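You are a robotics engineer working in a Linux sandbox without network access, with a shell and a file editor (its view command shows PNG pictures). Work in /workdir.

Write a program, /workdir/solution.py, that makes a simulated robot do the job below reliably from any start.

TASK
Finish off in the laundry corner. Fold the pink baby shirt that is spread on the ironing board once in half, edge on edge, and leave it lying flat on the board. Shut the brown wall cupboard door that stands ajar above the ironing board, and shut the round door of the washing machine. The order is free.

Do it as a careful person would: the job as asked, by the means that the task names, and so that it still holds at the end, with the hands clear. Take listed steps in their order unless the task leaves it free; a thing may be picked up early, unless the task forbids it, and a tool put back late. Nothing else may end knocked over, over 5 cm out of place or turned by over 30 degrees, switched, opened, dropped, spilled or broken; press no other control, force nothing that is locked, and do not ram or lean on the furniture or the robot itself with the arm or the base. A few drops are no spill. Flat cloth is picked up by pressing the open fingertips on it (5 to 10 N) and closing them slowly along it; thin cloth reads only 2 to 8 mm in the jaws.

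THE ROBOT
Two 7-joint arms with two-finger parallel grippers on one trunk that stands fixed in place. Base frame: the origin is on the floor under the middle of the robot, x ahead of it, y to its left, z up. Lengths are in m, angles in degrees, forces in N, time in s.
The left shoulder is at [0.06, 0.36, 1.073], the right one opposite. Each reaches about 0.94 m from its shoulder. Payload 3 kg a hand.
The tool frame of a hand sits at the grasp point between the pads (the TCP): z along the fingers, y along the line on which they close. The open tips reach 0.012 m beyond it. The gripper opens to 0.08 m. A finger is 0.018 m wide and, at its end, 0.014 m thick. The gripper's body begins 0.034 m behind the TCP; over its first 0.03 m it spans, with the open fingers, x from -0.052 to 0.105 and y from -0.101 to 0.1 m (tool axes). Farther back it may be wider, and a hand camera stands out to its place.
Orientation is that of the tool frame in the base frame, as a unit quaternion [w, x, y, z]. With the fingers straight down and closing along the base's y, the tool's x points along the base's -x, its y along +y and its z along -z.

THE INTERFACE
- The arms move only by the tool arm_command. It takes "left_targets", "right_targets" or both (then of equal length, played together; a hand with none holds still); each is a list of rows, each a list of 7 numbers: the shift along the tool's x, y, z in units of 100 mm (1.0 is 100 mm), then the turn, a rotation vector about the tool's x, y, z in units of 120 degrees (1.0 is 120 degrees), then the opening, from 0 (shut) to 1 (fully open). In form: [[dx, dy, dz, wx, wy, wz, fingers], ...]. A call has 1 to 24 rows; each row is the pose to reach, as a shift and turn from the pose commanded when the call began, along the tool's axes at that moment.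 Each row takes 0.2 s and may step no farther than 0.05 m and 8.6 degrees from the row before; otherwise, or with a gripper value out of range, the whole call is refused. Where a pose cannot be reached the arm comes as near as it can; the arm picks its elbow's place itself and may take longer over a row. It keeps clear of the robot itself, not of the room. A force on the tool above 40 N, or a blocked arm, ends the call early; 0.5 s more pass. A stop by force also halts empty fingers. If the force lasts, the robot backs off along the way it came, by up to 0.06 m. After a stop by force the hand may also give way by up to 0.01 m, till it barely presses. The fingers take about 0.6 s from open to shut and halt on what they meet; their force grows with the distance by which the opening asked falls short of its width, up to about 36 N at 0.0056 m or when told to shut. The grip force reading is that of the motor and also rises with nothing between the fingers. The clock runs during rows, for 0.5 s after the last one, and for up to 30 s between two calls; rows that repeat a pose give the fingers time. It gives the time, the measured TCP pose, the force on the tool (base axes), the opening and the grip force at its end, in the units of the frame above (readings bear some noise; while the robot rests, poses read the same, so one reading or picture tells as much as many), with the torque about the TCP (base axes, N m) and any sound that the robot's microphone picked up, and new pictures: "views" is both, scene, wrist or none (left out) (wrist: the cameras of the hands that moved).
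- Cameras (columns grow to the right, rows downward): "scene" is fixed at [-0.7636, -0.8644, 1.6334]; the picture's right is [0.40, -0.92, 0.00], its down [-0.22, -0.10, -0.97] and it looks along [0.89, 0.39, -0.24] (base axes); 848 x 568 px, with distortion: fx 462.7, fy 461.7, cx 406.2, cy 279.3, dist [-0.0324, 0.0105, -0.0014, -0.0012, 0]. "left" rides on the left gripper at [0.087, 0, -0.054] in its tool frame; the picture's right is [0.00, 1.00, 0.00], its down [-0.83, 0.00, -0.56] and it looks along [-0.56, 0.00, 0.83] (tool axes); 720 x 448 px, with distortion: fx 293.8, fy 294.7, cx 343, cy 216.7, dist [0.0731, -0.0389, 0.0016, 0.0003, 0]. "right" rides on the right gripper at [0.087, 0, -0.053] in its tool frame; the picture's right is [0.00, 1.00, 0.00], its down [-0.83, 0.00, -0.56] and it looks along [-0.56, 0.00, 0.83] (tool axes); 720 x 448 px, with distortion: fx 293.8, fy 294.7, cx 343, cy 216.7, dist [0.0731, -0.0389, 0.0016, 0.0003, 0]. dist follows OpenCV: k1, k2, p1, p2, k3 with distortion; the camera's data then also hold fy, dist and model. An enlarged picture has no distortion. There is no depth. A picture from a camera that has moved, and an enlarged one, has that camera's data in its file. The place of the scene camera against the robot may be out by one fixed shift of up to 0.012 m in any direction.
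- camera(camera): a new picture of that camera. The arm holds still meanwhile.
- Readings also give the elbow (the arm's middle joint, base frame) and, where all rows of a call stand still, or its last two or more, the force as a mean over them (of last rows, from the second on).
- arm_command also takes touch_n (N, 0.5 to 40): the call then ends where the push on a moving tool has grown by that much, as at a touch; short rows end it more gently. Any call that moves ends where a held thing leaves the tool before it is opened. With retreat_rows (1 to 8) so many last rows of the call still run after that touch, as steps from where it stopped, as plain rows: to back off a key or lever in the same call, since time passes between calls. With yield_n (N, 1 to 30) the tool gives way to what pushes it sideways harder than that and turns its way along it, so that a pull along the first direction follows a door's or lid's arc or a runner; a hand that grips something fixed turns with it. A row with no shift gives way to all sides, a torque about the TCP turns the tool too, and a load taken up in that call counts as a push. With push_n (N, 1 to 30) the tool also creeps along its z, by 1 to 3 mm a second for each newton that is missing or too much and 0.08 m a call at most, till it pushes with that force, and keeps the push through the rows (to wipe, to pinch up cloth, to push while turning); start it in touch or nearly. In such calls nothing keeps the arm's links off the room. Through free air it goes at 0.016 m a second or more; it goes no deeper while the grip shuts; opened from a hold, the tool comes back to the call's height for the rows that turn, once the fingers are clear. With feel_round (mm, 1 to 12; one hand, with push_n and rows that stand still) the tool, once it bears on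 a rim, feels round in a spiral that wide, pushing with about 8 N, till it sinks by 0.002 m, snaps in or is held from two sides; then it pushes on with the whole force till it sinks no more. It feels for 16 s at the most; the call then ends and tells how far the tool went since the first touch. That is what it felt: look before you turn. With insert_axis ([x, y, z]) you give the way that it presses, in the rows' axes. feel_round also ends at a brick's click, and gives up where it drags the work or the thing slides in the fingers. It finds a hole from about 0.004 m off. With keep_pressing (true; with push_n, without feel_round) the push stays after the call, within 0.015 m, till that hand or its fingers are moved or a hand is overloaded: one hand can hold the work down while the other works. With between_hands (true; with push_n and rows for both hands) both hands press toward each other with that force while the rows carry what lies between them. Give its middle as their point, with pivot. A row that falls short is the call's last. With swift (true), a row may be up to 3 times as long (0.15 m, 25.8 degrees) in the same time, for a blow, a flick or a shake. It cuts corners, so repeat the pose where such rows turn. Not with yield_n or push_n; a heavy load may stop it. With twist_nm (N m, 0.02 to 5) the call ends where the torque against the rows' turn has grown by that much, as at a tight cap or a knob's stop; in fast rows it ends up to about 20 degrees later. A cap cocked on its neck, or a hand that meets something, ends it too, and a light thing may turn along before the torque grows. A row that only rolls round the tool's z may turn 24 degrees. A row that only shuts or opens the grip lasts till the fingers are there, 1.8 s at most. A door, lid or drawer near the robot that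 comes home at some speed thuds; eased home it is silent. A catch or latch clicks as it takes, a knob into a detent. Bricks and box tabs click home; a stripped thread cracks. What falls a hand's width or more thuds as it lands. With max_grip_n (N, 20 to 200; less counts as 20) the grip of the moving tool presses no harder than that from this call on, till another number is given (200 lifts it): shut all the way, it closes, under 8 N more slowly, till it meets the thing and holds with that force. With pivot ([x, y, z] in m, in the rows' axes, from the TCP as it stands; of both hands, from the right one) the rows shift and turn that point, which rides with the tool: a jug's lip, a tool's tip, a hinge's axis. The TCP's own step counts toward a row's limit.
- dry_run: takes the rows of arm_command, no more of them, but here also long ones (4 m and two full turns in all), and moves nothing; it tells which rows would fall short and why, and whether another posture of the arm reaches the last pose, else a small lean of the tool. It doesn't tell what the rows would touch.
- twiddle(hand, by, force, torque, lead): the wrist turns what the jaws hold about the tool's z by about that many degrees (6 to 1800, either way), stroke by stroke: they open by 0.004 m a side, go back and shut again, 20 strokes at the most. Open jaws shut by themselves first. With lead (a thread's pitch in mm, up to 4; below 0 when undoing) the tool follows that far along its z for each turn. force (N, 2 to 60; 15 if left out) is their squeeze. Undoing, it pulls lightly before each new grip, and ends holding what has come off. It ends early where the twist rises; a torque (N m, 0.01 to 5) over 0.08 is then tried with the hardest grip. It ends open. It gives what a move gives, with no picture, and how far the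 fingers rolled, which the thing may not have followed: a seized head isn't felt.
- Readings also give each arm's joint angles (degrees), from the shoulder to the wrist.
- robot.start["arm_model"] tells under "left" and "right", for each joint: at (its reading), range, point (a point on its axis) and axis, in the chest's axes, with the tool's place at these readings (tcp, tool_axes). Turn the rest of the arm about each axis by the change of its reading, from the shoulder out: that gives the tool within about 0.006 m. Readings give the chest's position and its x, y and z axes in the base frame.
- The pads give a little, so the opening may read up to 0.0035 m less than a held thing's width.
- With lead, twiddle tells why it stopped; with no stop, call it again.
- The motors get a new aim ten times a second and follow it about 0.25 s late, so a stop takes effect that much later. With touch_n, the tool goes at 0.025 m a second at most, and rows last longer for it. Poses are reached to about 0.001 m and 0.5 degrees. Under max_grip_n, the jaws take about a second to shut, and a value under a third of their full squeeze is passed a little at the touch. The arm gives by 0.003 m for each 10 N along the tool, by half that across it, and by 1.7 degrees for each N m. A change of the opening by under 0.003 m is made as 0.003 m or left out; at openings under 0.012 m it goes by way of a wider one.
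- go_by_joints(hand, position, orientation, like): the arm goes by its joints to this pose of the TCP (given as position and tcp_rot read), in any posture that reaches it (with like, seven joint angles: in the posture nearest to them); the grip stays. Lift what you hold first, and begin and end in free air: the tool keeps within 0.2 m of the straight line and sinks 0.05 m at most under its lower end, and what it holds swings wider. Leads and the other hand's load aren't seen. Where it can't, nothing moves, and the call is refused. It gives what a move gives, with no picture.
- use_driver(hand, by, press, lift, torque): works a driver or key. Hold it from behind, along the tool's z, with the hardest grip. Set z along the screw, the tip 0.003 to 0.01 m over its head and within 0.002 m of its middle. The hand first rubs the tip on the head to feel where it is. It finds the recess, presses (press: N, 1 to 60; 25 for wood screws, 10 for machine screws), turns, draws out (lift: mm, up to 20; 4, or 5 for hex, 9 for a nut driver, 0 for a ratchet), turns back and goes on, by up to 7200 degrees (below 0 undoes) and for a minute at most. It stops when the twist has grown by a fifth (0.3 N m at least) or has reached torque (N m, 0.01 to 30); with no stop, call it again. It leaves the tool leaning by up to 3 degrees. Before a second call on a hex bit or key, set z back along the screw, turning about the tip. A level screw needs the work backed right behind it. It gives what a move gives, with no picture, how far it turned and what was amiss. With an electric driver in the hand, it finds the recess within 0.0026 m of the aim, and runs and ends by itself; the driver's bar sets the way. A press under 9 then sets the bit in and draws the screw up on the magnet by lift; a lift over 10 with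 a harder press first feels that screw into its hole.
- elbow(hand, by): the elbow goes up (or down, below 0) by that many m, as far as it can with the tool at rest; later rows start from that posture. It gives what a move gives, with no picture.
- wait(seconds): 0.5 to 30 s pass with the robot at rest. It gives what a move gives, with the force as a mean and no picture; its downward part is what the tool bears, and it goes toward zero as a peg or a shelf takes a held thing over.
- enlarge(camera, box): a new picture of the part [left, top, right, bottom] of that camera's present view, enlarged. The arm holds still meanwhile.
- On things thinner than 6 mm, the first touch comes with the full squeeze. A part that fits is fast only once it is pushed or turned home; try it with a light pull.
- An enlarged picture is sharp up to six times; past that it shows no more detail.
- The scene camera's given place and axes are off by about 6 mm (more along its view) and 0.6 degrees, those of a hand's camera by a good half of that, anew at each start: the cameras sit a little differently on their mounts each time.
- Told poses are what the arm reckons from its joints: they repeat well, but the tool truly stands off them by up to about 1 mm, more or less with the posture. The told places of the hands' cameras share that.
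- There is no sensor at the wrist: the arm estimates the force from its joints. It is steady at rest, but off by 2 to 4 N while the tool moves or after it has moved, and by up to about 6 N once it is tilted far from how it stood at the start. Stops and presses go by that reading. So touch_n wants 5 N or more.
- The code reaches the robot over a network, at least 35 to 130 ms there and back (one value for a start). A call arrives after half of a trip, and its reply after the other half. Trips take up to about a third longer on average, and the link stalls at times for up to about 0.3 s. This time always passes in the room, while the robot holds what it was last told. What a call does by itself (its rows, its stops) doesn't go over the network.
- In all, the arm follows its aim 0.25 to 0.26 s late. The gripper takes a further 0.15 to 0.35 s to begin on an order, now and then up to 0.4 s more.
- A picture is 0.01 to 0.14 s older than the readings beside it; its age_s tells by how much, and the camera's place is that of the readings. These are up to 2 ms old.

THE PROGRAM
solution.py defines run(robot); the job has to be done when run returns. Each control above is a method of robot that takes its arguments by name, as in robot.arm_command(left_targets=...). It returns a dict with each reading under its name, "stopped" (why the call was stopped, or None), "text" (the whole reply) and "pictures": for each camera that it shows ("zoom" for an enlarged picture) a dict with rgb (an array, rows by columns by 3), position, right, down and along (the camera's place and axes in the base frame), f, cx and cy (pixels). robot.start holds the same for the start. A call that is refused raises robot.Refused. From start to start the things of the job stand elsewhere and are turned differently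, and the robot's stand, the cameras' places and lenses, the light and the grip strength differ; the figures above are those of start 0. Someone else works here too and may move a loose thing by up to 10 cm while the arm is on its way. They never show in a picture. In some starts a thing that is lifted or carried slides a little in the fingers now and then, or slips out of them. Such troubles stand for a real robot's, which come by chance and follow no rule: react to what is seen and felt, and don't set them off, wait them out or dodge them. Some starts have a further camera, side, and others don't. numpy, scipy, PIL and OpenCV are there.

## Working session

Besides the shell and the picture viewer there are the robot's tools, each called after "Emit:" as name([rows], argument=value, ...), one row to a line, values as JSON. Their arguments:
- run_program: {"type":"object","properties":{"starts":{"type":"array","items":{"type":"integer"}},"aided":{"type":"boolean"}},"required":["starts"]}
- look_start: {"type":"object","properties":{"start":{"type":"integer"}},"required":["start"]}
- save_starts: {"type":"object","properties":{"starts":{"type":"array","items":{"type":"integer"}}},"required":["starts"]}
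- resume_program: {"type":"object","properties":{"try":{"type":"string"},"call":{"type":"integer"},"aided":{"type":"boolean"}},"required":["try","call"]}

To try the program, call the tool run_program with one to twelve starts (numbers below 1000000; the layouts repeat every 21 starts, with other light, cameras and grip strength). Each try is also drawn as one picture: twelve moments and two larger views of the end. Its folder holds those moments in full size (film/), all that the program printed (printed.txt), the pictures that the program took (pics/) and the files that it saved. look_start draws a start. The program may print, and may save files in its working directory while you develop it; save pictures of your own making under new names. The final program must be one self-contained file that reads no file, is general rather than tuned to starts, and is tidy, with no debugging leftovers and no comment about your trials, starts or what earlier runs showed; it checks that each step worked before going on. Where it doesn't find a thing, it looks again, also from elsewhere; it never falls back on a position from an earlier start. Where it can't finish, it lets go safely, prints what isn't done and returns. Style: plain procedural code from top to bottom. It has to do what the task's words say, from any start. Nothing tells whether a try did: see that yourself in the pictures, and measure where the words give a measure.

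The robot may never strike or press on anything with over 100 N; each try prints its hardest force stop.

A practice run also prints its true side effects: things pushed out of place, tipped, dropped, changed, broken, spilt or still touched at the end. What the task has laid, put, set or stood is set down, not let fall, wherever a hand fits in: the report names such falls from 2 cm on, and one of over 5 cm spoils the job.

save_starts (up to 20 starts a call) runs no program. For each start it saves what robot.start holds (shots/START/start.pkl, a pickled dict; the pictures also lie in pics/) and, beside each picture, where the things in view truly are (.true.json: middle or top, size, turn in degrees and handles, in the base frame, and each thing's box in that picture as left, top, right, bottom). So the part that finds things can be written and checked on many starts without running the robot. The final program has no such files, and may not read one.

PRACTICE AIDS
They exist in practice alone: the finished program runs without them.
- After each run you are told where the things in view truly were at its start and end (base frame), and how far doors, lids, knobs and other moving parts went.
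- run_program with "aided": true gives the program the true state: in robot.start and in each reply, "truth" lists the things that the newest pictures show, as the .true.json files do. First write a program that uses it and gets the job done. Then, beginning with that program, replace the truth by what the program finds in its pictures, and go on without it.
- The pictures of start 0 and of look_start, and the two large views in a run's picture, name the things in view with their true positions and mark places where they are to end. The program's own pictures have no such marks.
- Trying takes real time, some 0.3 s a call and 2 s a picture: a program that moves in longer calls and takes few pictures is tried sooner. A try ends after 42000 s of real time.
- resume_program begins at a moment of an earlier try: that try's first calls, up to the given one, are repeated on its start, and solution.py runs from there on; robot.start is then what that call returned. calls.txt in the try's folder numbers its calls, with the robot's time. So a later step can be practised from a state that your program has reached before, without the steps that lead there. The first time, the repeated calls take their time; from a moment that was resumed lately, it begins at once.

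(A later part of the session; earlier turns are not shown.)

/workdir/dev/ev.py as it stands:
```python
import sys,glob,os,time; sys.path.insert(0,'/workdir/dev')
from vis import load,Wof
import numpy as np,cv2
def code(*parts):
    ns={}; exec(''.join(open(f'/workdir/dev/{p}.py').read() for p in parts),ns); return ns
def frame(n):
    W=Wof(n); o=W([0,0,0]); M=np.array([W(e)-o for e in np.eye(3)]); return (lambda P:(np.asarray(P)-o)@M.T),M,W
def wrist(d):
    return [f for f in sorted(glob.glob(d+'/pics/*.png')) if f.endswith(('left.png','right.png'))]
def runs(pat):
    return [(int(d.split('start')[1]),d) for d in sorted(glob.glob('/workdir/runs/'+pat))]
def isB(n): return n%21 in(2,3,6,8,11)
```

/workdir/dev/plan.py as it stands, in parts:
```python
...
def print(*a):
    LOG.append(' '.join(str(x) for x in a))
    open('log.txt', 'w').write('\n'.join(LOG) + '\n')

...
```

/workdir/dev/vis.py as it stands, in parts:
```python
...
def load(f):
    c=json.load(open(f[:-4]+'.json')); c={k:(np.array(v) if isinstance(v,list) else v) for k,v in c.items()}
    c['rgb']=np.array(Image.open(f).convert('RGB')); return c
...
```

```bash
cd /workdir; sed -n 420,946p solution.py
```

```text
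    eye = pictures[0]['position']
    points = points[(red > 0.4) & (red - blue > 0.6) & (colours[:, 0] > 40) & (points[:, 2] > above)
                    & (np.linalg.norm(points - eye, axis=1) < 1.1)]
    if len(points) < 5000:
        return None
    middle, normal, front = longest_line(points)
    axes = level_axes(normal * np.sign((middle - eye) @ normal))
    middle[2] = np.percentile(front[:, 2], 1)
    cupboard = {'origin': middle, 'axes': axes, 'angle': 0}
    proud = points[(points - middle) @ axes[:, 0] < -0.025]
    if len(proud) < 3000:
        return cupboard
    spot, normal, door = longest_line(proud)
    along = np.cross(UP, normal)
    along *= -np.sign(along @ axes[:, 0])
    side = np.sign(along @ axes[:, 1])
    angle = np.degrees(np.arccos(side * along @ axes[:, 1]))
    if angle < 4:
        return None
    hinge = spot - along * ((spot - middle) @ axes[:, 0]) / (along @ axes[:, 0])
    hinge[2] = np.percentile(door[:, 2], 1)
    width = np.percentile((door - hinge) @ along, 99)
    return dict(cupboard, origin=hinge, side=side, angle=angle, width=width) if 0.25 < width < 0.7 else None


# ---------------------------------------------------------------- finding the washing machine

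def ring_score(pictures, band, filled=False, partly_hidden=False):
    """A measure for upright circles: how much of each is darker inside than outside; if `filled`, far inside too."""
    lights = [cv2.GaussianBlur(np.log(picture['rgb'].mean(2, dtype=np.float32) + 10), (0, 0), 0.6 + 60 * band)
              for picture in pictures]
    for picture, light in zip(pictures, lights):
        light[int(picture['cy'] + 0.26 * picture['fy']):] = np.nan  # the fingers show there
    around = np.linspace(0, 2 * np.pi, 32, endpoint=False)[:, None]

    def score(centres, headings, radii):
        inward = np.column_stack([np.cos(headings), np.sin(headings), 0 * headings])
        spokes = np.cos(around) * np.cross(UP, inward)[:, None] + np.sin(around) * UP
        circles = [centres[:, None] + spokes * r[:, None, None] for r in (radii + band, radii - band, radii / 2)]
        total = 0
        for picture, light in zip(pictures, lights):
            outer, *inner = [sample(picture, light, circle, np.nan) for circle in circles[:2 + filled]]
            darker = np.nan_to_num(np.tanh((outer - np.max(inner, axis=0)) / 0.3))
            darker = np.maximum(darker, 0 if partly_hidden else -1).mean(1)
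            frontal = np.sum(inward * unit(centres - picture['position']), 1)
            total += (np.maximum(darker, 0) * np.clip((frontal - 0.1) / 0.15, 0, 1)) ** 2
        return np.sqrt(total / 2) * (radii > 0.13) * (radii < 0.21)
    return score


def fit_ring(pictures, circles, limits, bands, count, **kind):
    """The best parameters for `circles`, and their score. `limits` has each one's least, most and step per metre."""
    random = np.random.default_rng(0)
    low, high, scale = np.transpose(limits)
    best = random.uniform(low, high, (count, len(low)))
    score = ring_score(pictures, bands[0], **kind)
    best = best[np.argsort(-np.concatenate([score(*circles(part)) for part in np.split(best, count // 5000)]))]
    unlike = np.unique(np.round(best / (3 * bands[0] * scale)), axis=0, return_index=True)[1]
    best = best[np.sort(unlike)[:300]]
    for band in bands:
        score = ring_score(pictures, band, **kind)
        for spread in (0.8, 0.6, 0.4, 0.3):
            scatter = random.normal(size=(len(best), 20 + 1000 // len(best), len(low))) * spread * band * scale
            scatter[:, 0] = 0
            tries = np.clip(best[:, None] + scatter, low, high)
            scores = score(*circles(tries.reshape(-1, len(low)))).reshape(len(best), -1)
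            order = np.argsort(-scores.max(1))[:len(best) * 2 // 3 + 1]
            best = tries[order, scores.argmax(1)[order]]
    return best[0], scores.max()


def find_drum(pictures, values=None):
    """The machine's dark round opening: searched for all over the first picture, or near its earlier `values`."""
    if not pictures:
        return None
    view = pictures[0]

    def circles(values):
        across, down, far, slant, size = values.T
        rays = unit(view['along'] + np.outer(across, view['right']) + np.outer(down, view['down']))
        return view['position'] + far[:, None] * rays, np.arctan2(rays[:, 1], rays[:, 0]) + slant, size * far

    limits = np.array([(-1, 1, 1.2), (-0.7, 0.25, 1.2), (0.55, 1.3, 8), (-1.3, 1.3, 6), (0.12, 0.3, 0.6)])
    depth_doubt = 0.04
    if values is None:
        values, score = fit_ring(pictures, circles, limits, (0.03, 0.018, 0.01), 400000, filled=True)
        depth_doubt = 0.25
        if score < 0.62:
            return None
    limits[:, :2] = values[:, None] + np.outer((0.02, 0.02, depth_doubt, 0.12, 0.015), (-1, 1))
    values, _ = fit_ring(pictures, circles, limits, (0.01, 0.005, 0.003), 10000, filled=True, partly_hidden=True)
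    centre, heading, radius = (value[0] for value in circles(values[None]))
    return {'centre': centre, 'heading': heading, 'radius': radius, 'values': values}


def find_hatch(pictures, drum):
    """The round door, by its dark gasket. It is hinged at either side of the drum and a little before it."""
    if not pictures:
        return None
    axes = turned(UP, np.degrees(drum['heading']))
    reach = drum['radius'] + 0.07

    def circles(values):
        swing, out, aside, rise, radius = values.T
        arm = np.sign(swing) * reach
        offsets = np.column_stack([-out - arm * np.sin(swing), aside + arm * (np.cos(swing) - 1), rise])
        return drum['centre'] + offsets @ axes.T, drum['heading'] + swing, radius

    limits = [(-2.2, 2.2, 3), (0.025, 0.07, 1), (-0.02, 0.02, 1), (-0.015, 0.01, 1),
              (drum['radius'] - 0.01, drum['radius'] + 0.015, 0.6)]
    (swing, out, _, _, radius), score = fit_ring(pictures, circles, limits, (0.009, 0.005, 0.003), 60000)
    side = -1 if swing < 0 else 1
    return {'origin': drum['centre'] - axes @ (out, side * reach, 0), 'axes': axes, 'side': side,
            'angle': np.degrees(abs(swing)), 'reach': reach, 'radius': radius} if score > 0.62 else None


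# ---------------------------------------------------------------- shutting the doors

def swung(door, angle):
    """Axes of a door that is open by `angle`: x into it, y to its left, z up."""
    return door['axes'] @ turned(UP, door['side'] * angle)


def push_shut(robot, door, spot, tools, follow, asides):
    """Pushes a door home with the shut fingertips at `spot` of its frame. Tells whether its catch clicked.

    `tools` are orientations to choose from; they turn by the share `follow` of the door's angle.
    `asides` are places to come from, seen from the start of the push.
    """
    def touching(tool, angle, off=0.0):
        r = swung(door, follow * angle) @ tool
        return door['origin'] + swung(door, angle) @ (spot - (off, 0, 0)) - TIP * r[:, 2], r

    options = []
    for hand in HANDS:
        ways = []
        for tool, aside in itertools.product(tools, asides):
            before = touching(tool, door['angle'], 0.05)
            far = shifted(before, door['axes'] @ aside)
            arc = [touching(tool, angle) for angle in np.linspace(door['angle'], 0, 4)]
            ways.append(outing(hand, [far, before, *arc, touching(tool, 0, 0.06), far]))
        room = np.minimum(rehearse([{hand: way[:3]} for way in ways]), rehearse([{hand: way} for way in ways], 'door'))
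        options.append((room.max(), hand, ways[room.argmax()], tools[room.argmax() // len(asides)]))
    room, hand, way, tool = max(options, key=lambda option: option[0])
    if room < 0.005:
        raise RuntimeError('no arm gets at the door')

    GRIP[hand] = 0
    move(robot, {hand: way[:3]})
    inward = door['axes'][:, 0]
    arc = [touching(tool, angle) for angle in np.arange(door['angle'], 0, -4)]
    arc += [touching(tool, 0), touching(tool, 0, -0.03)]
    early = [place for place in arc if (arc[-2][0] - place[0]) @ inward > 0.035]
    heard = move(robot, {hand: early}, 0.005, touch_n=10)['text'] if early else ''
    rest = [place for place in arc[:-1] if (place[0] - pose(hand)[0]) @ inward > 0.002] + arc[-1:]
    heard += move(robot, {hand: rest}, 0.0015, touch_n=7)['text']
    for _ in range(30):  # a stiff catch is pressed in short steps, so it gets no more force than it needs
        to_go, force = (arc[-2][0] - pose(hand)[0]) @ inward, -inward @ NOW[hand + '_ft_force']
        if 'click' in heard or force > 38 or not -0.028 < to_go < 0.07:
            break
        reply = command(robot, {hand: [shifted(pose(hand), 0.0015 * inward)]})
        heard += reply['text']
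        if reply['stopped']:  # as the catch gives, the hand springs after the door
            break
    move(robot, {hand: way[-4:-3]}, 0.02)
    go_home(robot, hand, way[-3:])
    return 'click' in heard


def shut_cupboard(robot, shirt):
    """The cupboard hangs above the shirt. It is looked at from in front of the board, anew after each push."""
    origin, axes = shirt['origin'], shirt['axes']
    tools = [turned((0, 1, 0), -pitch) @ POINTING @ turned(UP, roll)
             for pitch in (0, 15) for roll in (0, -20, 20, -45, 45)]
    asides = [(-0.05, y, -0.1) for y in (-0.1, 0, 0.1)] + [(0, y, -0.2) for y in (-0.15, 0.15)]
    for aside in (0, 0, 0.3, -0.3, 0):
        pictures = look(robot, origin + axes @ (-0.37, aside, 0.44), origin + axes @ (0.08, 0, 0.8))
        door = find_cupboard(pictures, origin[2] + 0.35)
        if door is None:
            continue
        ROOM['cupboard'] = box(door['origin'], door['axes'], (-0.04, -1.5, 0), (0.5, 1.5, 1))
        if door['angle']:
            free_edge = door['side'] * door['width']
            ROOM['door'] = box(door['origin'], swung(door, door['angle']), (-0.04, 0, 0), (0.02, free_edge, 1))
            push_shut(robot, door, np.array([0, 0.68 * free_edge, 0.04]), tools, 1, asides)  # on the bottom rail
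        elif 'door' in ROOM:  # it has been seen ajar and now lies flush
            del ROOM['door']
            return True
    return False


def search_drum(robot, first_looks):
    """The drum, from the first pictures or else from looks out beside each shoulder and ahead."""
    lookouts = (((0, 0.8), (0.45, 0.9)), ((0, -0.8), (0.45, -0.9)), ((0.35, 0), (0.9, 0)),
                ((0.3, 0.6), (0.2, 1.2)), ((0.3, -0.6), (0.2, -1.2)))
    later_looks = (look(robot, np.array([*eye, 1.15]), np.array([*target, 0.45])) for eye, target in lookouts)
    for pictures in itertools.chain(first_looks, later_looks):
        drum = find_drum(pictures)
        if drum:
            return drum, pictures
    raise RuntimeError('the washing machine is not in sight')


def note_washer(drum):
    """Keeps the arms clear of the machine and of its door, wherever that stands."""
    axes = turned(UP, np.degrees(drum['heading']))
    ROOM['washer'] = box(drum['centre'], axes, (-0.04, -0.3, -1), (0.6, 0.3, 0.55))
    ROOM['door'] = box(drum['centre'], axes, (-0.55, -0.5, -1), (0, 0.5, 0.25))


def look_at_drum(robot, drum, slant):
    """Two pictures from before the drum."""
    note_washer(drum)
    ahead = turned(UP, np.degrees(drum['heading']) + slant)[:, 0]
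    return look(robot, drum['centre'] - 0.55 * ahead + 0.45 * UP, drum['centre'] - 0.1 * ahead)


def shut_washer(robot, first_looks):
    """The door is pushed on its rim, above the handle, and looked at anew after each push."""
    drum, first_pictures = search_drum(robot, first_looks)
    pictures = look_at_drum(robot, drum, 0)
    drum = find_drum(first_pictures + pictures, drum['values'])
    note_washer(drum)
    tools = [turned((1, 0, 0), lean) @ turned((0, 1, 0), pitch) @ POINTING
             for pitch in (35, 45) for lean in (0, -25, 25)]
    asides = [(0, 0, 0.25)] + [(-0.05, y, 0.25) for y in (-0.1, 0, 0.1)]
    clicked = False
    for slant in (None, 0, 12, -12, 0, 24, -24):
        if slant is not None:
            pictures += look_at_drum(robot, drum, slant)
        door = find_hatch(pictures, drum)
        if door is None:
            continue
        free_edge = 2 * door['side'] * door['reach']
        ROOM['door'] = box(door['origin'], swung(door, door['angle']), (-0.02, 0, -0.23), (0.06, free_edge, 0.23))
        if door['angle'] < (4 if clicked else 1.2):
            return True
        rim = door['radius'] + 0.015
        spot = np.array([-0.006, door['side'] * (door['reach'] + 0.8 * rim), 0.6 * rim])
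        pictures, clicked = [], push_shut(robot, door, spot, tools, 0.3, asides)
    return False

# ---------------------------------------------------------------- folding the shirt

GAP = 0.034  # opening with which the fingertips are set on the cloth
DEPTH = {'cuff': 0.022, 'hem': 0.026}  # the inner fingertip stands this far inside the edge
HOVER = 0.065  # height from which a hand checks its place


def note_board(shirt):
    origin, axes = shirt['origin'], shirt['axes']
    ROOM['board'] = box(origin, axes, (-0.06, -0.75, -1), (1, 0.75, 0))
    ROOM['wall'] = box(origin, axes, (shirt['points'][:, 0].max() + 0.1, -2, -1), (2, 2, 2))


def view_cloth(robot, shirt, aside=0.0):
    """The cloth's points, seen from above the hem."""
    origin, axes = shirt['origin'], shirt['axes']
    return find_cloth(look(robot, origin + axes @ (-0.04, aside, 0.34), origin + axes @ (0.15, aside / 2, 0)))


def edge_spots(shirt, side):
    """The middle of the cuff and the hem's corner on one side, as places of the edge in the shirt's frame."""
    x, y = shirt['points'][:, 0], side * shirt['points'][:, 1]
    cuff = x[y > np.percentile(y, 99)].mean() + 0.005
    return {name: np.array([at, side * np.percentile(y[np.abs(x - at) < 0.006], 99.5), 0])
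            for name, at in (('cuff', cuff), ('hem', 0.017))}


def leaning(shirt, forward, sideways=0.0):
    """Fingers down and closing across the shirt, leaning toward its neck and to its left by these angles."""
    return shirt['axes'] @ turned((1, 0, 0), sideways) @ turned((0, 1, 0), 90 - forward) @ POINTING


def pinch_pose(shirt, fold, part):
    """Pose of a hand whose shut tips stand on the cloth just inside the edge of the cuff or the hem."""
    spot, forward = fold['spots'][part], fold['lean'] if part == 'cuff' else 25
    r = leaning(shirt, forward)
    lowest = r @ (0.009 if forward > 3 else 0, 0, TIP)
    return shirt['origin'] + shirt['axes'] @ (spot - (0, fold['side'] * DEPTH[part], 0)) - lowest, r


def fold_stages(shirt, fold, cuff, hem):
    """Poses of the cuff's and the hem's hand, which took the cloth in the poses `cuff` and `hem`, stage by stage.

    Each goes up to a peak over the middle line and down again, so the cloth hangs straight and the lower half
    isn't pulled. Where the arms need room for that, they first slide the shirt toward the side that they hold.
    """
    outward = fold['side'] * shirt['axes'][:, 1]
    long, short = ((grip[0] - shirt['origin']) @ outward for grip in (cuff, hem))

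    def place(grip, reach, at, forward, sideways):
        p = grip[0] + (at + fold['slide'] - reach) * outward + (0.004 + reach - abs(at)) * UP
        if at == -reach:  # the cuff's tuck takes up some cloth; the hem's corner unrolls beyond the fingers
            p = p + (-0.012 if grip is cuff else 0.009) * outward + 0.005 * UP
        return p, leaning(shirt, forward, fold['side'] * sideways)

    lean = fold['lean']
    hem_down = place(hem, short, -short, 25, -10)
    cuff_over, cuff_down = place(cuff, long, -short, lean, 28), place(cuff, long, -long, lean, 28)
    hem_clear = shirt['origin'] + shirt['axes'] @ (-0.13, fold['side'] * 0.27, 0.15), leaning(shirt, 25)
    shoulder = np.array([shirt['points'][:, 0].max() - 0.04, fold['side'] * (fold['slide'] - 0.05), TIP + 0.05])
    return {'slid': (place(cuff, long, long, lean, 0), place(hem, short, short, 25, 0)),
            'sleeve up': (place(cuff, long, short, lean, 15), place(hem, short, short, 25, 0)),
            'peak': (place(cuff, long, 0, lean - 5, 20), place(hem, short, 0, 22, -10)),
            'hem down': (cuff_over, hem_down),
            'hem free': (cuff_over, shifted(hem_down, 0.05 * UP)),
            'hem clear': (cuff_over, hem_clear),
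            'cuff down': (cuff_down, hem_clear),
            'cuff free': (shifted(cuff_down, 0.05 * UP), hem_clear),
            'over shoulder': ((shirt['origin'] + shirt['axes'] @ shoulder, leaning(shirt, lean)), hem_clear)}


def plan_fold(shirt):
    """Chooses the side to fold over, the hand for the cuff, its lean, and how far the shirt is slid first."""
    folds, plans = [], []
    slides = 0, 0.06, 0.1, 0.14, 0.17, 0.21, 0.25
    for side, hands, lean, slide in itertools.product((1, -1), (HANDS, HANDS[::-1]), (0, 10, 20), slides):
        fold = {'side': side, 'hands': hands, 'lean': lean, 'slide': slide, 'spots': edge_spots(shirt, side)}
        cuff, hem = pinch_pose(shirt, fold, 'cuff'), pinch_pose(shirt, fold, 'hem')
        stages = fold_stages(shirt, fold, cuff, hem)
        waiting = stages['hem clear'][1]
        holding = cuff if slide else stages['sleeve up'][0]  # with no sliding, the sleeve is up before the hem is taken
        pairs = [(shifted(cuff, HOVER * UP), waiting), (cuff, waiting), (holding, waiting),
                 (holding, shifted(hem, HOVER * UP)), (holding, hem), stages['slid'] if slide else (holding, hem),
                 *list(stages.values())[1:], [HOME[hand] for hand in hands]]
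        folds.append(dict(fold, first=pairs[0]))
        plans.append(dict(zip(hands, zip(*pairs))))
    room = rehearse(plans)
    best = np.argmax([min(gap, 0.028) - 0.1 * fold['slide'] - 0.0003 * fold['lean'] for gap, fold in zip(room, folds)])
    if room[best] < -0.01:
        raise RuntimeError('the arms find no way to fold the shirt')
    return folds[best]


def outline_shift(picture, shirt, spot):
    """How far the shirt's outline round `spot` is off in a close picture. None if it isn't there any more."""
    span = np.arange(-0.07, 0.071, 0.002)
    grid = spot + np.dstack([*np.meshgrid(span, span, indexing='ij'), np.zeros((len(span), len(span)))])
    expected = (cKDTree(shirt['points']).query(grid)[0] < 0.0015).astype(np.float32)
    seen = sample(picture, pinkness(picture), shirt['origin'] + grid[15:-15, 15:-15] @ shirt['axes'].T)
    _, likeness, _, (column, row) = cv2.minMaxLoc(cv2.matchTemplate(expected, seen, cv2.TM_CCOEFF_NORMED))
    shift = 0.002 * np.array([15 - row, 15 - column, 0])
    return shirt['axes'] @ shift if likeness > 0.7 and np.abs(shift).max() < 0.025 else None


def holds(hand):
    return NOW[hand + '_gripper_width'] > 0.001


def pinch(robot, hand, shirt, fold, part):
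    """Sets the open tips astride the edge, presses, and sweeps the outer one shut while the inner one stays."""
    spot, outward = fold['spots'][part], fold['side'] * shirt['axes'][:, 1]
    for deeper in (0, 0.004, 0.008):
        GRIP[hand] = GAP
        above = shifted(pinch_pose(shirt, fold, part), GAP / 2 * outward + HOVER * UP)
        shift = outline_shift(move(robot, {hand: [above]}, views='wrist')['pictures'][hand], shirt, spot)
        if shift is None:
            raise RuntimeError('the shirt is no longer where it was seen')
        shirt['origin'] = shirt['origin'] + shift
        down = shifted(pinch_pose(shirt, fold, part), (GAP / 2 - deeper) * outward)
        move(robot, {hand: [shifted(down, 0.02 * UP)]})
        if not move(robot, {hand: [shifted(down, -0.02 * UP)]}, 0.004, touch_n=5)['stopped']:
            raise RuntimeError('the fingertips did not meet the board')
        shares = np.r_[0, np.linspace(0, 1, 9), 1]
        command(robot, {hand: [shifted(pose(hand), -share * GAP / 2 * outward) for share in shares]},
                (1 - shares) * GAP, push_n=7)
        shirt['origin'][2] += pose(hand)[0][2] - down[0][2]  # the touch tells the height better than the pictures
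        if holds(hand):
            return pose(hand)
        let_go(robot, hand)
    raise RuntimeError('the fingers get no hold of the cloth')


def let_go(robot, hand):
    """Opens a little and rises straight up, so that the cloth stays where it is."""
    track = [shifted(pose(hand), height * UP) for height in (0, 0, 0, 0, 0.01, 0.025, 0.05)]
    command(robot, {hand: track}, [0.012] + [0.024] * 6)


def carry(robot, hands, places):
    """Takes hands that hold cloth to their places. Tells whether they all still hold it."""
    ways = {hand: [place] for hand, place in zip(hands, places)}
    try:
        move(robot, ways, 0.02)
    except RuntimeError:  # a move also ends where the cloth leaves the fingers
        if all(map(holds, hands)):
            raise
        move(robot, ways, 0.02)
    return all(map(holds, hands))


def pat(robot, hand, above):
    """Presses the cloth down lightly below the pose `above`."""
    move(robot, {hand: [above, shifted(above, -0.025 * UP)]})
    move(robot, {hand: [shifted(above, -0.065 * UP)]}, 0.004, touch_n=5)
    move(robot, {hand: [above]})


def is_folded(cloth, shirt):
    """Whether the cloth now has the area, the length and the width of half the shirt."""
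    folded, spread = (np.ptp(np.percentile(points[:, :2], (0.5, 99.5), axis=0), axis=0)
                      for points in ((cloth - shirt['origin']) @ shirt['axes'], shirt['points']))
    return 0.44 < len(cloth) / len(shirt['points']) < 0.6 and np.abs(folded - spread * (1, 0.5)).max() < 0.03


def fold_shirt(robot, shirt):
    """Lays one side of the shirt on the other, one hand at the cuff and one at the hem's corner."""
    for aside in (0, 0.1, -0.1):
        cloth = view_cloth(robot, shirt, aside)
        seen = None if cloth is None else shirt_shape(cloth)
        if seen and seen['asymmetry'] < 0.002:
            break
    else:
        raise RuntimeError('no spread shirt is in sight')
    shirt.update(seen)
    note_board(shirt)
    fold = plan_fold(shirt)
    cuff_hand, hem_hand = hands = fold['hands']
    waiting = fold['first'][1]

    GRIP[cuff_hand] = GRIP[hem_hand] = GAP
    move(robot, {hand: [place] for hand, place in zip(hands, fold['first'])})
    cuff = pinch(robot, cuff_hand, shirt, fold, 'cuff')
    stages = fold_stages(shirt, fold, cuff, pinch_pose(shirt, fold, 'hem'))
    try:
        if not fold['slide'] and not carry(robot, [cuff_hand], stages['sleeve up']):
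            raise RuntimeError('the cuff slipped out of the fingers')
        stages = fold_stages(shirt, fold, cuff, pinch(robot, hem_hand, shirt, fold, 'hem'))
    except RuntimeError:
        move(robot, {hem_hand: [shifted(pose(hem_hand), 0.02 * UP), waiting]})
        carry(robot, [cuff_hand], [shifted(cuff, 0.005 * UP)])
        raise
    if fold['slide']:
        move(robot, {hand: [shifted(pose(hand), 0.006 * UP)] for hand in hands})
    rising = ('slid', 'sleeve up', 'peak') if fold['slide'] else ('peak',)
    held = all(carry(robot, hands, stages[name]) for name in rising)

    # Cloth that has slipped out of one hand is laid back by the other, to begin again.
    hem_down, cuff_down = ('hem down', 'cuff down') if held else ('sleeve up', 'slid')
    carry(robot, hands, stages[hem_down])
    let_go(robot, hem_hand)
    move(robot, {hem_hand: [waiting]})
    carry(robot, [cuff_hand], stages[cuff_down])
    let_go(robot, cuff_hand)
    if held:
        pat(robot, cuff_hand, stages['over shoulder'][0])  # no hand has drawn the cloth flat beside the neck
    move(robot, {hand: [HOME[hand]] for hand in hands})
    for hand in hands:
        restore_posture(robot, hand)
    if not held:
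        raise RuntimeError('the cloth slipped out of the fingers')
    views = (view_cloth(robot, shirt, aside) for aside in (0, -0.1 * fold['side']))
    return any(cloth is not None and is_folded(cloth, shirt) for cloth in views)


# ---------------------------------------------------------------- the job

def survey(robot):
    """Lowers the hands to where they wait. Each camera's pictures from before and after make a pair."""
    pictures = move(robot, {hand: [HOME[hand]] for hand in HANDS}, views='wrist')['pictures']
    for hand in HANDS:
        ARM[hand]['waiting angles'] = np.array(NOW[hand + '_joint angles'])
    return [[pictures[hand], robot.start['pictures'][hand]] for hand in HANDS]


def search_shirt(robot, first_looks):
    """The shirt, from the first pictures or else from looks ahead and to both sides."""
    later_looks = (look(robot, np.array([0.35, 0.7 * y, 1.2]), np.array([0.6, y, 0.85])) for y in (0, 0.5, -0.5))
    for pictures in itertools.chain(first_looks, later_looks):
        cloth = find_cloth(pictures)
        shirt = None if cloth is None else shirt_shape(cloth)
        if shirt and shirt['asymmetry'] < 0.003 and np.ptp(shirt['points'][:, 1]) > 1.3 * np.ptp(shirt['points'][:, 0]):
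            return shirt
    return None


def withdraw(robot):
    """Lets go, draws the hands back from their work and takes them to where they wait, if the way is free."""
    for hand in HANDS:
        if np.linalg.norm(pose(hand)[0] - HOME[hand][0]) > 0.02:
            GRIP[hand] = max(GRIP[hand], 0.024)
            move(robot, {hand: [pose(hand)] * 3 + [shifted(pose(hand), -0.06 * pose(hand)[1][:, 2])]}, touch_n=20)
    for hand in HANDS + HANDS[:1]:
        if np.linalg.norm(pose(hand)[0] - HOME[hand][0]) > 0.02:
            detours = itertools.product((0, -0.15), (0, -0.15, 0.15), (0, -0.15, 0.15, 0.3))
            vias = [shifted(pose(hand), np.array(detour)) for detour in detours]
            plans = [{hand: [via, halfway(hand, via), HOME[hand]]} for via in vias]
            room = rehearse(plans, 'door')
            if room.max() > min(0, *rehearse([{hand: [pose(hand)]}], 'door')):  # free, or freer than it is now
                go_home(robot, hand, plans[room.argmax()][hand])


def attempt(robot, step, known, left_undone):
    """Runs a step of the job, again where something got in its way, and says so if it stays undone."""
    for _ in range(3):
        try:
            if step(robot, known):
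                return
            break
        except (RuntimeError, robot.Refused) as trouble:
            print('Trouble:', trouble)
        try:
            withdraw(robot)
        except (RuntimeError, robot.Refused) as trouble:
            print('Trouble on the way back:', trouble)
            break
    print('Not done:', left_undone)


def run(robot):
    set_up(robot.start)
    try:
        first_looks = survey(robot)
        shirt = search_shirt(robot, first_looks)
    except (RuntimeError, robot.Refused) as trouble:
        print('Nothing is done:', trouble)
        return
    if shirt:
        note_board(shirt)
        ROOM['cupboard'] = box(shirt['origin'], shirt['axes'], (-0.12, -0.7, 0.62), (1, 0.7, 2))  # door and all
        attempt(robot, shut_cupboard, shirt, 'shutting the cupboard door')
    attempt(robot, shut_washer, first_looks, 'shutting the washing machine')
    if shirt:
        attempt(robot, fold_shirt, shirt, 'folding the shirt')
    else:
        print('Not done: the shirt and the cupboard above it, as the shirt was not found')
```

```bash
cd /workdir; ls runs/020_start201 runs/020_start201/pics runs/020_start201/film; tail -40 runs/020_start201/calls.txt | cut -c1-200; ls dev
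```

```text
runs/020_start201:
calls.txt
film
film.png
pics
printed.txt
solution.py

runs/020_start201/film:
00_0s.png
01_14s.png
02_33s.png
03_48s.png
04_66s.png
05_85s.png
06_101s.png
07_117s.png
08_140s.png
09_158s.png
10_188s.png
11_200s.png

runs/020_start201/pics:
000_left.json
000_left.png
000_right.json
000_right.png
000_scene.json
000_scene.png
000_side.json
000_side.png
001_left.json
001_left.png
001_right.json
001_right.png
002_left.json
002_left.png
004_left.json
004_left.png
008_left.json
008_left.png
010_left.json
010_left.png
014_left.json
014_left.png
016_left.json
016_left.png
029_right.json
029_right.png
031_right.json
031_right.png
035_left.json
035_left.png
037_left.json
037_left.png
064_left.json
064_left.png
065_left.json
065_left.png
069_right.json
069_right.png
071_right.json
071_right.png
075_right.json
075_right.png
079_left.json
079_left.png
100_right.json
100_right.png
101_right.json
101_right.png
38 115.8 s arm_command
39 116.6 s arm_command
40 117.4 s arm_command
41 118.2 s arm_command
42 119.4 s arm_command
43 120.6 s arm_command
44 124.8 s arm_command
45 125.8 s go_by_joints
46 129.8 s arm_command
47 131.5 s arm_command
48 133.7 s arm_command
49 134.7 s go_by_joints
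50 140.2 s arm_command
51 141.8 s arm_command
52 143.6 s arm_command
53 148.1 s arm_command
54 149.5 s arm_command
55 150.5 s arm_command
56 152.5 s arm_command
57 155.3 s arm_command
58 157.5 s arm_command
59 158.5 s arm_command
60 160.6 s arm_command
61 163.4 s arm_command
62 164.2 s arm_command
63 166.4 s arm_command
64 169.4 s arm_command
65 171.6 s arm_command
66 173.8 s arm_command
67 176.3 s arm_command
68 178.1 s arm_command
69 181.1 s arm_command
70 183.5 s arm_command
71 185.4 s arm_command
72 187.7 s arm_command
73 188.5 s arm_command
74 192.3 s arm_command
75 196.0 s arm_command
76 197.6 s arm_command
77 199.5 s arm_command
build.sh
c1.py
c10.py
c11.py
c2.py
c3.py
c4.py
c5.py
c6.py
c7.py
c8.py
c9.py
d_data.py
dbg.py
e1.py
e2.py
e3.py
e4.py
endview.py
ev.py
fake.py
hv.py
hv2.py
kin.py
lib.py
p1_base.py
p2_shirt.py
p3_cup.py
p4_wash.py
p5_doors.py
p6_fold.py
p6_fold_019.py
plan.py
plan1.py
reach.py
solution_010.py
solution_015.py
solution_018.py
solution_019.py
solution_020.py
solution_final.py
t1.py
t2.py
t3.py
t4.py
t4b.py
t5.py
t6.py
t7.py
vis.py
```

```bash
cd /workdir; python3 -c "
from PIL import Image
a=Image.open('runs/020_start201/pics/100_right.png');b=Image.open('runs/020_start201/pics/101_right.png')
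w=Image.new('RGB',(1440,896))
w.paste(a.resize((1440,896),Image.LANCZOS),(0,0))
w.save('/tmp/end201.png')
"; cat dev/endview.py | head -40; cat dev/build.sh
```

```text
# ortho view (B frame) of the last wrist picture of each run
from ev import *
ns=code('p1_base'); out=[]
for n,d in runs(sys.argv[1]):
    B,M,W=frame(n); p=load(wrist(d)[int(sys.argv[2]) if len(sys.argv)>2 else -1])
    xs=np.arange(.87,.48,-.001); ys=np.arange(.53,.12,-.001)-(0 if isB(n) else .13); X,Y=np.meshgrid(xs,ys,indexing='ij')
    G=np.dstack([X,Y,0*X+.884])@M+W([0,0,0])
    im=ns['sample'](p,p['rgb'],G).astype(np.float32); im=np.clip((im-im.mean())*1.8+140,0,255).astype(np.uint8)
    cv2.putText(im,str(n),(5,20),0,.7,(255,255,0),2); out.append(im)
while len(out)%3: out.append(out[0]*0)
cv2.imwrite('/workdir/view/a.png',np.vstack([np.hstack(out[i:i+3]) for i in range(0,len(out),3)])[...,::-1])
cd /workdir/dev; cat p1_base.py p2_shirt.py p3_cup.py p4_wash.py p5_doors.py p6_fold.py > /tmp/all.py
if [ "$1" = final ]; then grep -v '^ *DBG(' /tmp/all.py > ../solution.py; else cat /tmp/all.py dbg.py > ../solution.py; fi
```

View /tmp/end201.png

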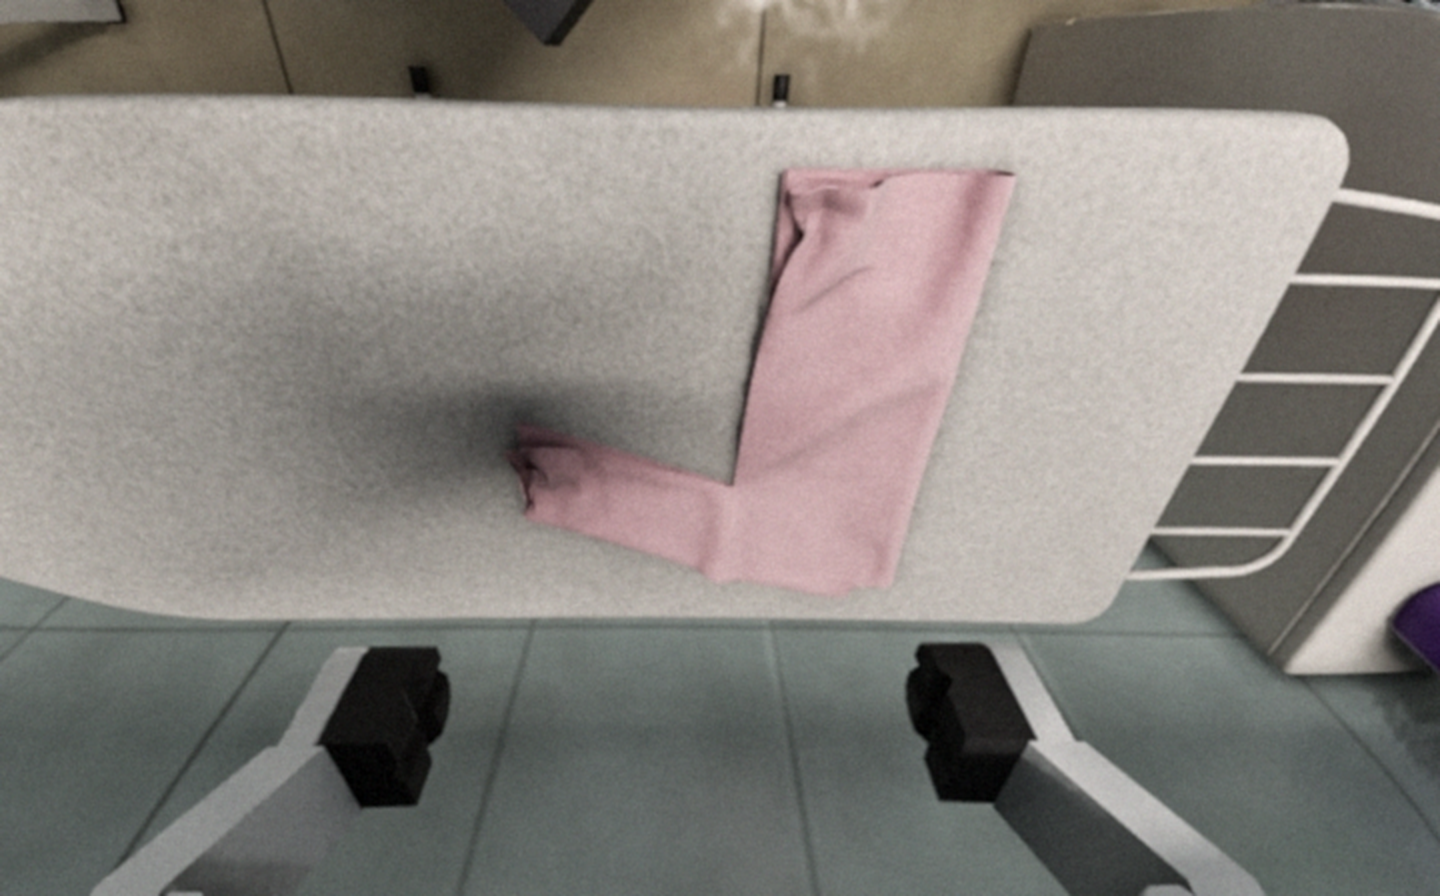

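```bash
cd /workdir; find runs -name '*.true.json' | head; cat dev/dbg.py; grep -l -i 'top_z' runs/*/printed.txt | head -20; python3 - <<'E'
import json,glob
f=sorted(glob.glob('shots/*/pics/*scene*.true.json'))[0]
for t in json.load(open(f)):
    if 'shirt' in str(t): print(t)
E
```

```text
LOG = []
def DBG(*a):
    with np.printoptions(precision=3, suppress=True):
        def f(x):
            if isinstance(x, dict): return '{' + ' '.join(f'{k}={f(v)}' for k, v in x.items() if k not in ('axes', 'values')) + '}'
            if isinstance(x, tuple): return '(' + ' '.join(f(v) for v in x) + ')'
            return f'{x:.4g}' if isinstance(x, float) else str(x)
        LOG.append(f"[{NOW['time']:.0f}] " + ' '.join(f(x) for x in a))
    open('log.txt', 'w').write('\n'.join(LOG) + '\n')

def top_of(robot, hand):
    if 'truth' not in robot.start: return None
    return [(t['top_z'], t['lies_open'], t['own_corners']) for t in robot.camera(camera=hand)['truth'] if 'shirt' in t['name']]
runs/003_start3/printed.txt
runs/004_start11/printed.txt
runs/004_start3/printed.txt
runs/004_start6/printed.txt
runs/016_start158/printed.txt
```

```bash
cd /workdir; cat runs/016_start158/printed.txt | cut -c1-900 | head -20; grep -n 'top_of' dev/p6_fold.py; ls shots | head -3; ls shots/0 shots/0/pics 2>/dev/null; python3 - <<'E'
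import json,glob
for f in sorted(glob.glob('shots/0/**/*.true.json',recursive=True))[:1]:
    d=json.load(open(f))
    print(f); print([t for t in (d if isinstance(d,list) else d.values()) if 'shirt' in str(t)])
E
```

```text
{'name': 'pink baby shirt', 'centre': [0.688, 0.306, 0.884], 'corners': [[0.814, 0.208, 0.886], [0.751, 0.48, 0.882], [0.515, 0.33, 0.886], [0.519, 0.201, 0.887]], 'top_z': 0.907, 'own_corners': [[0.518, 0.326, 0.88], [0.515, 0.323, 0.89], [0.749, 0.478, 0.891], [0.751, 0.48, 0.882]], 'lies_open': 0.53}
213:    DBG('before pat', top_of(robot, cuff_hand))
216:    DBG('after pat', top_of(robot, cuff_hand))
0
1
10
shots/0:
pics
start.pkl

shots/0/pics:
000_left.json
000_left.png
000_left.true.json
000_right.json
000_right.png
000_right.true.json
000_scene.json
000_scene.png
000_scene.true.json
shots/0/pics/000_left.true.json
[[{'name': 'mending cupboard left door', 'centre': [0.397, -0.411, 1.774], 'handles': [[0.228, -0.431, 1.624]], 'moves': 'turns', 'axis': [0.0, 0.0, -1.0], 'pivot': [0.577, -0.336, 1.512], 'now': 25.0, 'shut_open': [0.0, 100.0]}, {'name': 'washing machine door', 'centre': [0.745, 0.337, 0.442], 'handles': [[0.528, 0.356, 0.442]], 'moves': 'turns', 'axis': [0.0, 0.0, -1.0], 'pivot': [0.973, 0.407, 0.442], 'now': 30.0, 'shut_open': [0.0, 130.0], 'box': [309, 27, 365, 196]}, {'name': 'pink baby shirt', 'centre': [0.418, -0.56, 0.88], 'corners': [[0.26, -0.801, 0.882], [0.66, -0.402, 0.882], [0.389, -0.347, 0.882], [0.205, -0.53, 0.881]], 'top_z': 0.883, 'own_corners': [[0.389, -0.347, 0.882], [0.205, -0.53, 0.881], [0.26, -0.801, 0.882], [0.66, -0.402, 0.882]], 'lies_open': 1.0}, {'name': 'ironing board top', 'top': [0.362, -0.599, 0.879], 'size': [0.688, 0.34], 'yaw': -135.0}, {'name': 'green clothes peg', 'centre': [0.522, -0.55, 1.525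], 'size': [0.01, 0.06, 0.014], 'yaw': -134.0, 'tilt': 0, 'foot_top_z': [1.518, 1.532]}, {'name': 'yellow clothes peg', 'centre': [0.556, -0.514, 1.525], 'size': [0.01, 0.06, 0.014], 'yaw': -134.0, 'tilt': 0, 'foot_top_z': [1.518, 1.532]}, {'name': 'green clothes peg', 'centre': [0.54, -0.534, 1.525], 'size': [0.01, 0.06, 0.014], 'yaw': -139.0, 'tilt': 0, 'foot_top_z': [1.518, 1.532]}, {'name': 'yellow clothes peg', 'centre': [0.572, -0.5, 1.525], 'size': [0.01, 0.06, 0.014], 'yaw': -137.0, 'tilt': 0, 'foot_top_z': [1.518, 1.532]}, {'name': 'blue clothes peg', 'centre': [0.604, -0.464, 1.525], 'size': [0.01, 0.06, 0.014], 'yaw': -137.0, 'tilt': 0, 'foot_top_z': [1.518, 1.532]}, {'name': 'red clothes peg', 'centre': [0.624, -0.451, 1.525], 'size': [0.01, 0.06, 0.014], 'yaw': -132.0, 'tilt': 0, 'foot_top_z': [1.518, 1.532]}, {'name': 'red clothes peg', 'centre': [0.641, -0.431, 1.525], 'size': [0.01, 0.06, 0.014], 'yaw': -135.0, 'tilt': 0, 'foot_top_z': [1.518, 1.532]}]]
```

```bash
cd /workdir; for d in runs/020_*; do echo $d $(tail -1 $d/calls.txt); done; cat > solution.py <<'E'
def run(robot):
    for camera in ('scene', 'left', 'right'):
        for thing in robot.camera(camera=camera)['truth']:
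            if 'shirt' in thing['name'] or 'board top' in thing['name']:
                print(camera, thing)
E
```

```text
runs/020_start189 67 174.8 s arm_command
runs/020_start190 66 170.2 s arm_command
runs/020_start193 68 176.0 s arm_command
runs/020_start194 68 177.0 s arm_command
runs/020_start196 67 179.3 s arm_command
runs/020_start198 67 175.7 s arm_command
runs/020_start199 70 177.3 s arm_command
runs/020_start200 78 218.1 s arm_command
runs/020_start201 77 199.5 s arm_command
runs/020_start212 69 209.0 s arm_command
runs/020_start213 70 210.0 s arm_command
runs/020_start216 70 213.7 s arm_command
```

View /workdir/view/a.png

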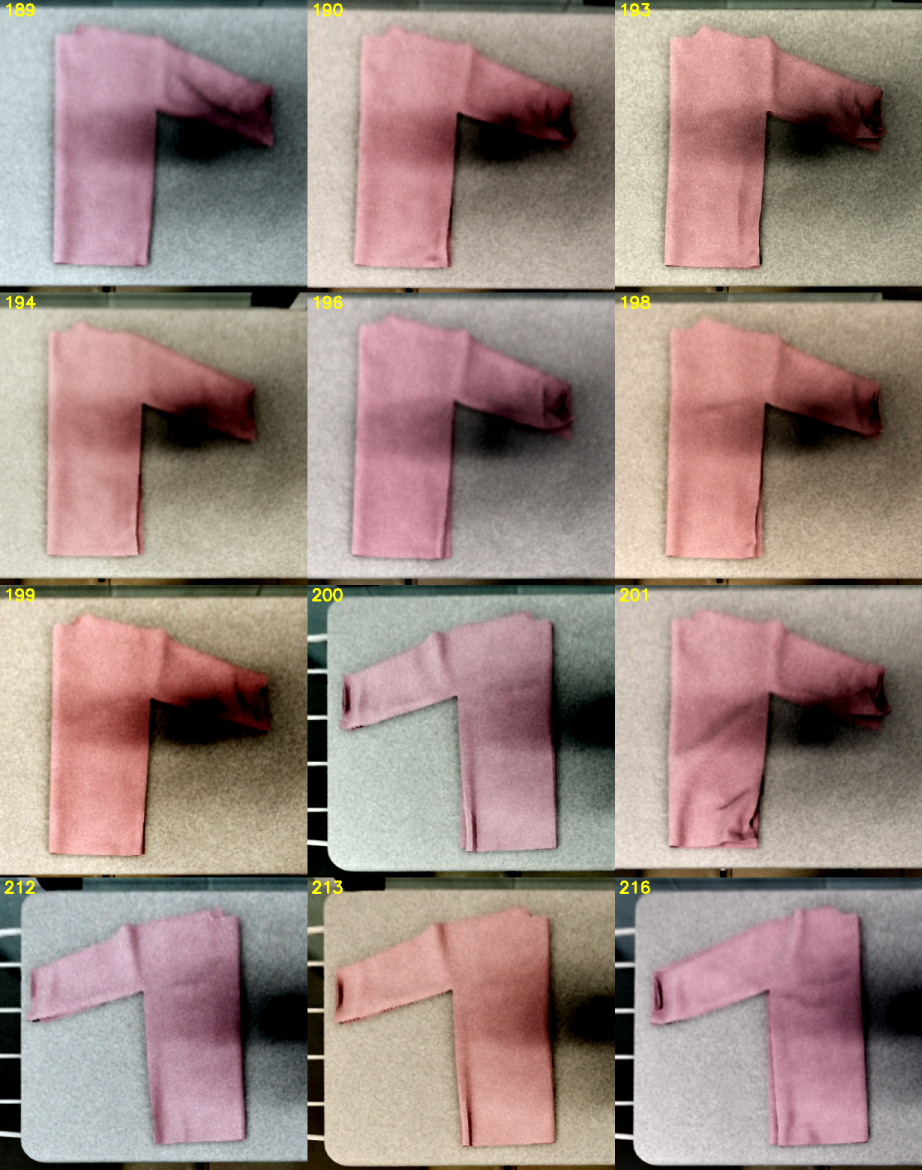

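Emit:
resume_program(try="020_start201", call=77, aided=true)

```text
start 201: the program ran to its end; ended at 200 s after 3 calls; force stops 1, the hardest at 40 N; side effects: none; picture: runs/021_start201/film.png
truly, at the start (base frame, m): mending cupboard left door middle [0.397, -0.411, 1.774], turned to 25.0 degrees (shut 0.0, open 100.0); washing machine door middle [0.745, 0.337, 0.442], turned to 30.0 degrees (shut 0.0, open 130.0); pink baby shirt middle [0.418, -0.56, 0.88], its own corners [[0.389, -0.347, 0.882], [0.205, -0.53, 0.881], [0.26, -0.801, 0.882], [0.66, -0.402, 0.882]], 100% lying open; ironing board top top [0.362, -0.599, 0.879], turned -135.0 degrees; yellow clothes peg middle [0.556, -0.514, 1.525], turned -134.0 degrees; yellow clothes peg middle [0.572, -0.5, 1.525], turned -137.0 degrees; blue clothes peg middle [0.591, -0.485, 1.525], turned -133.0 degrees; blue clothes peg middle [0.604, -0.464, 1.525], turned -137.0 degrees; red clothes peg middle [0.624, -0.451, 1.525], turned -132.0 degrees; red clothes peg middle [0.641, -0.431, 1.525], turned -135.0 degrees
truly, at the end (base frame, m): mending cupboard left door middle [0.446, -0.48, 1.774], turned to 0.0 degrees (shut 0.0, open 100.0); washing machine door middle [0.811, 0.232, 0.442], turned to 0.0 degrees (shut 0.0, open 130.0); pink baby shirt middle [0.434, -0.537, 0.884], its own corners [[0.316, -0.426, 0.901], [0.305, -0.425, 0.888], [0.352, -0.702, 0.881], [0.351, -0.704, 0.891]], 54% lying open; ironing board top top [0.362, -0.599, 0.879], turned -135.0 degrees; washing machine program dial middle [0.811, 0.243, 0.776], turned to 0.0 degrees (shut 0.0, open 315.0)
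truly, parts that move: mending cupboard left door turns from 0 (shut) to 100 (open) degrees: 25 at the start, 0 to 25 on the way, 0 at the end; washing machine door turns from 0 (shut) to 130 (open) degrees: 30 at the start, -0 to 30 on the way, 0 at the end; washing machine program dial turns from 0 (shut) to 315 (open) degrees: 0 at the start, 0 to 0 on the way, 0 at the end; mending cupboard right door turns from 0 (shut) to 100 (open) degrees: 0 at the start, 0 to 0 on the way, 0 at the end; washing machine power button slides from 0 (shut) to 2 (open) mm: -0 at the start, -0 to -0 on the way, -0 at the end; washing machine start button slides from 0 (shut) to 2 (open) mm: -0 at the start, -0 to -0 on the way, -0 at the end; washing machine drum turns from 0 (shut) to 120 (open) degrees: 0 at the start, 0 to 0 on the way, 0 at the end; washing machine soap drawer slides from 0 (shut) to 200 (open) mm: 0 at the start, 0 to 0 on the way, 0 at the end
scene {'name': 'pink baby shirt', 'centre': [0.434, -0.537, 0.884], 'corners': [[0.351, -0.704, 0.891], [0.592, -0.555, 0.884], [0.385, -0.346, 0.893], [0.299, -0.649, 0.881]], 'top_z': 0.91, 'own_corners': [[0.316, -0.426, 0.901], [0.305, -0.425, 0.888], [0.352, -0.702, 0.881], [0.351, -0.704, 0.891]], 'lies_open': 0.54}
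scene {'name': 'ironing board top', 'top': [0.362, -0.599, 0.879], 'size': [0.688, 0.34], 'yaw': -135.0}
left {'name': 'pink baby shirt', 'centre': [0.434, -0.537, 0.884], 'corners': [[0.351, -0.704, 0.891], [0.592, -0.555, 0.884], [0.385, -0.346, 0.893], [0.299, -0.649, 0.881]], 'top_z': 0.91, 'own_corners': [[0.316, -0.426, 0.901], [0.305, -0.425, 0.888], [0.352, -0.702, 0.881], [0.351, -0.704, 0.891]], 'lies_open': 0.54}
left {'name': 'ironing board top', 'top': [0.362, -0.599, 0.879], 'size': [0.688, 0.34], 'yaw': -135.0}
right {'name': 'pink baby shirt', 'centre': [0.434, -0.537, 0.884], 'corners': [[0.351, -0.704, 0.891], [0.592, -0.555, 0.884], [0.385, -0.346, 0.893], [0.299, -0.649, 0.881]], 'top_z': 0.91, 'own_corners': [[0.316, -0.426, 0.901], [0.305, -0.425, 0.888], [0.352, -0.702, 0.881], [0.351, -0.704, 0.891]], 'lies_open': 0.54}
right {'name': 'ironing board top', 'top': [0.362, -0.599, 0.879], 'size': [0.688, 0.34], 'yaw': -135.0}
```

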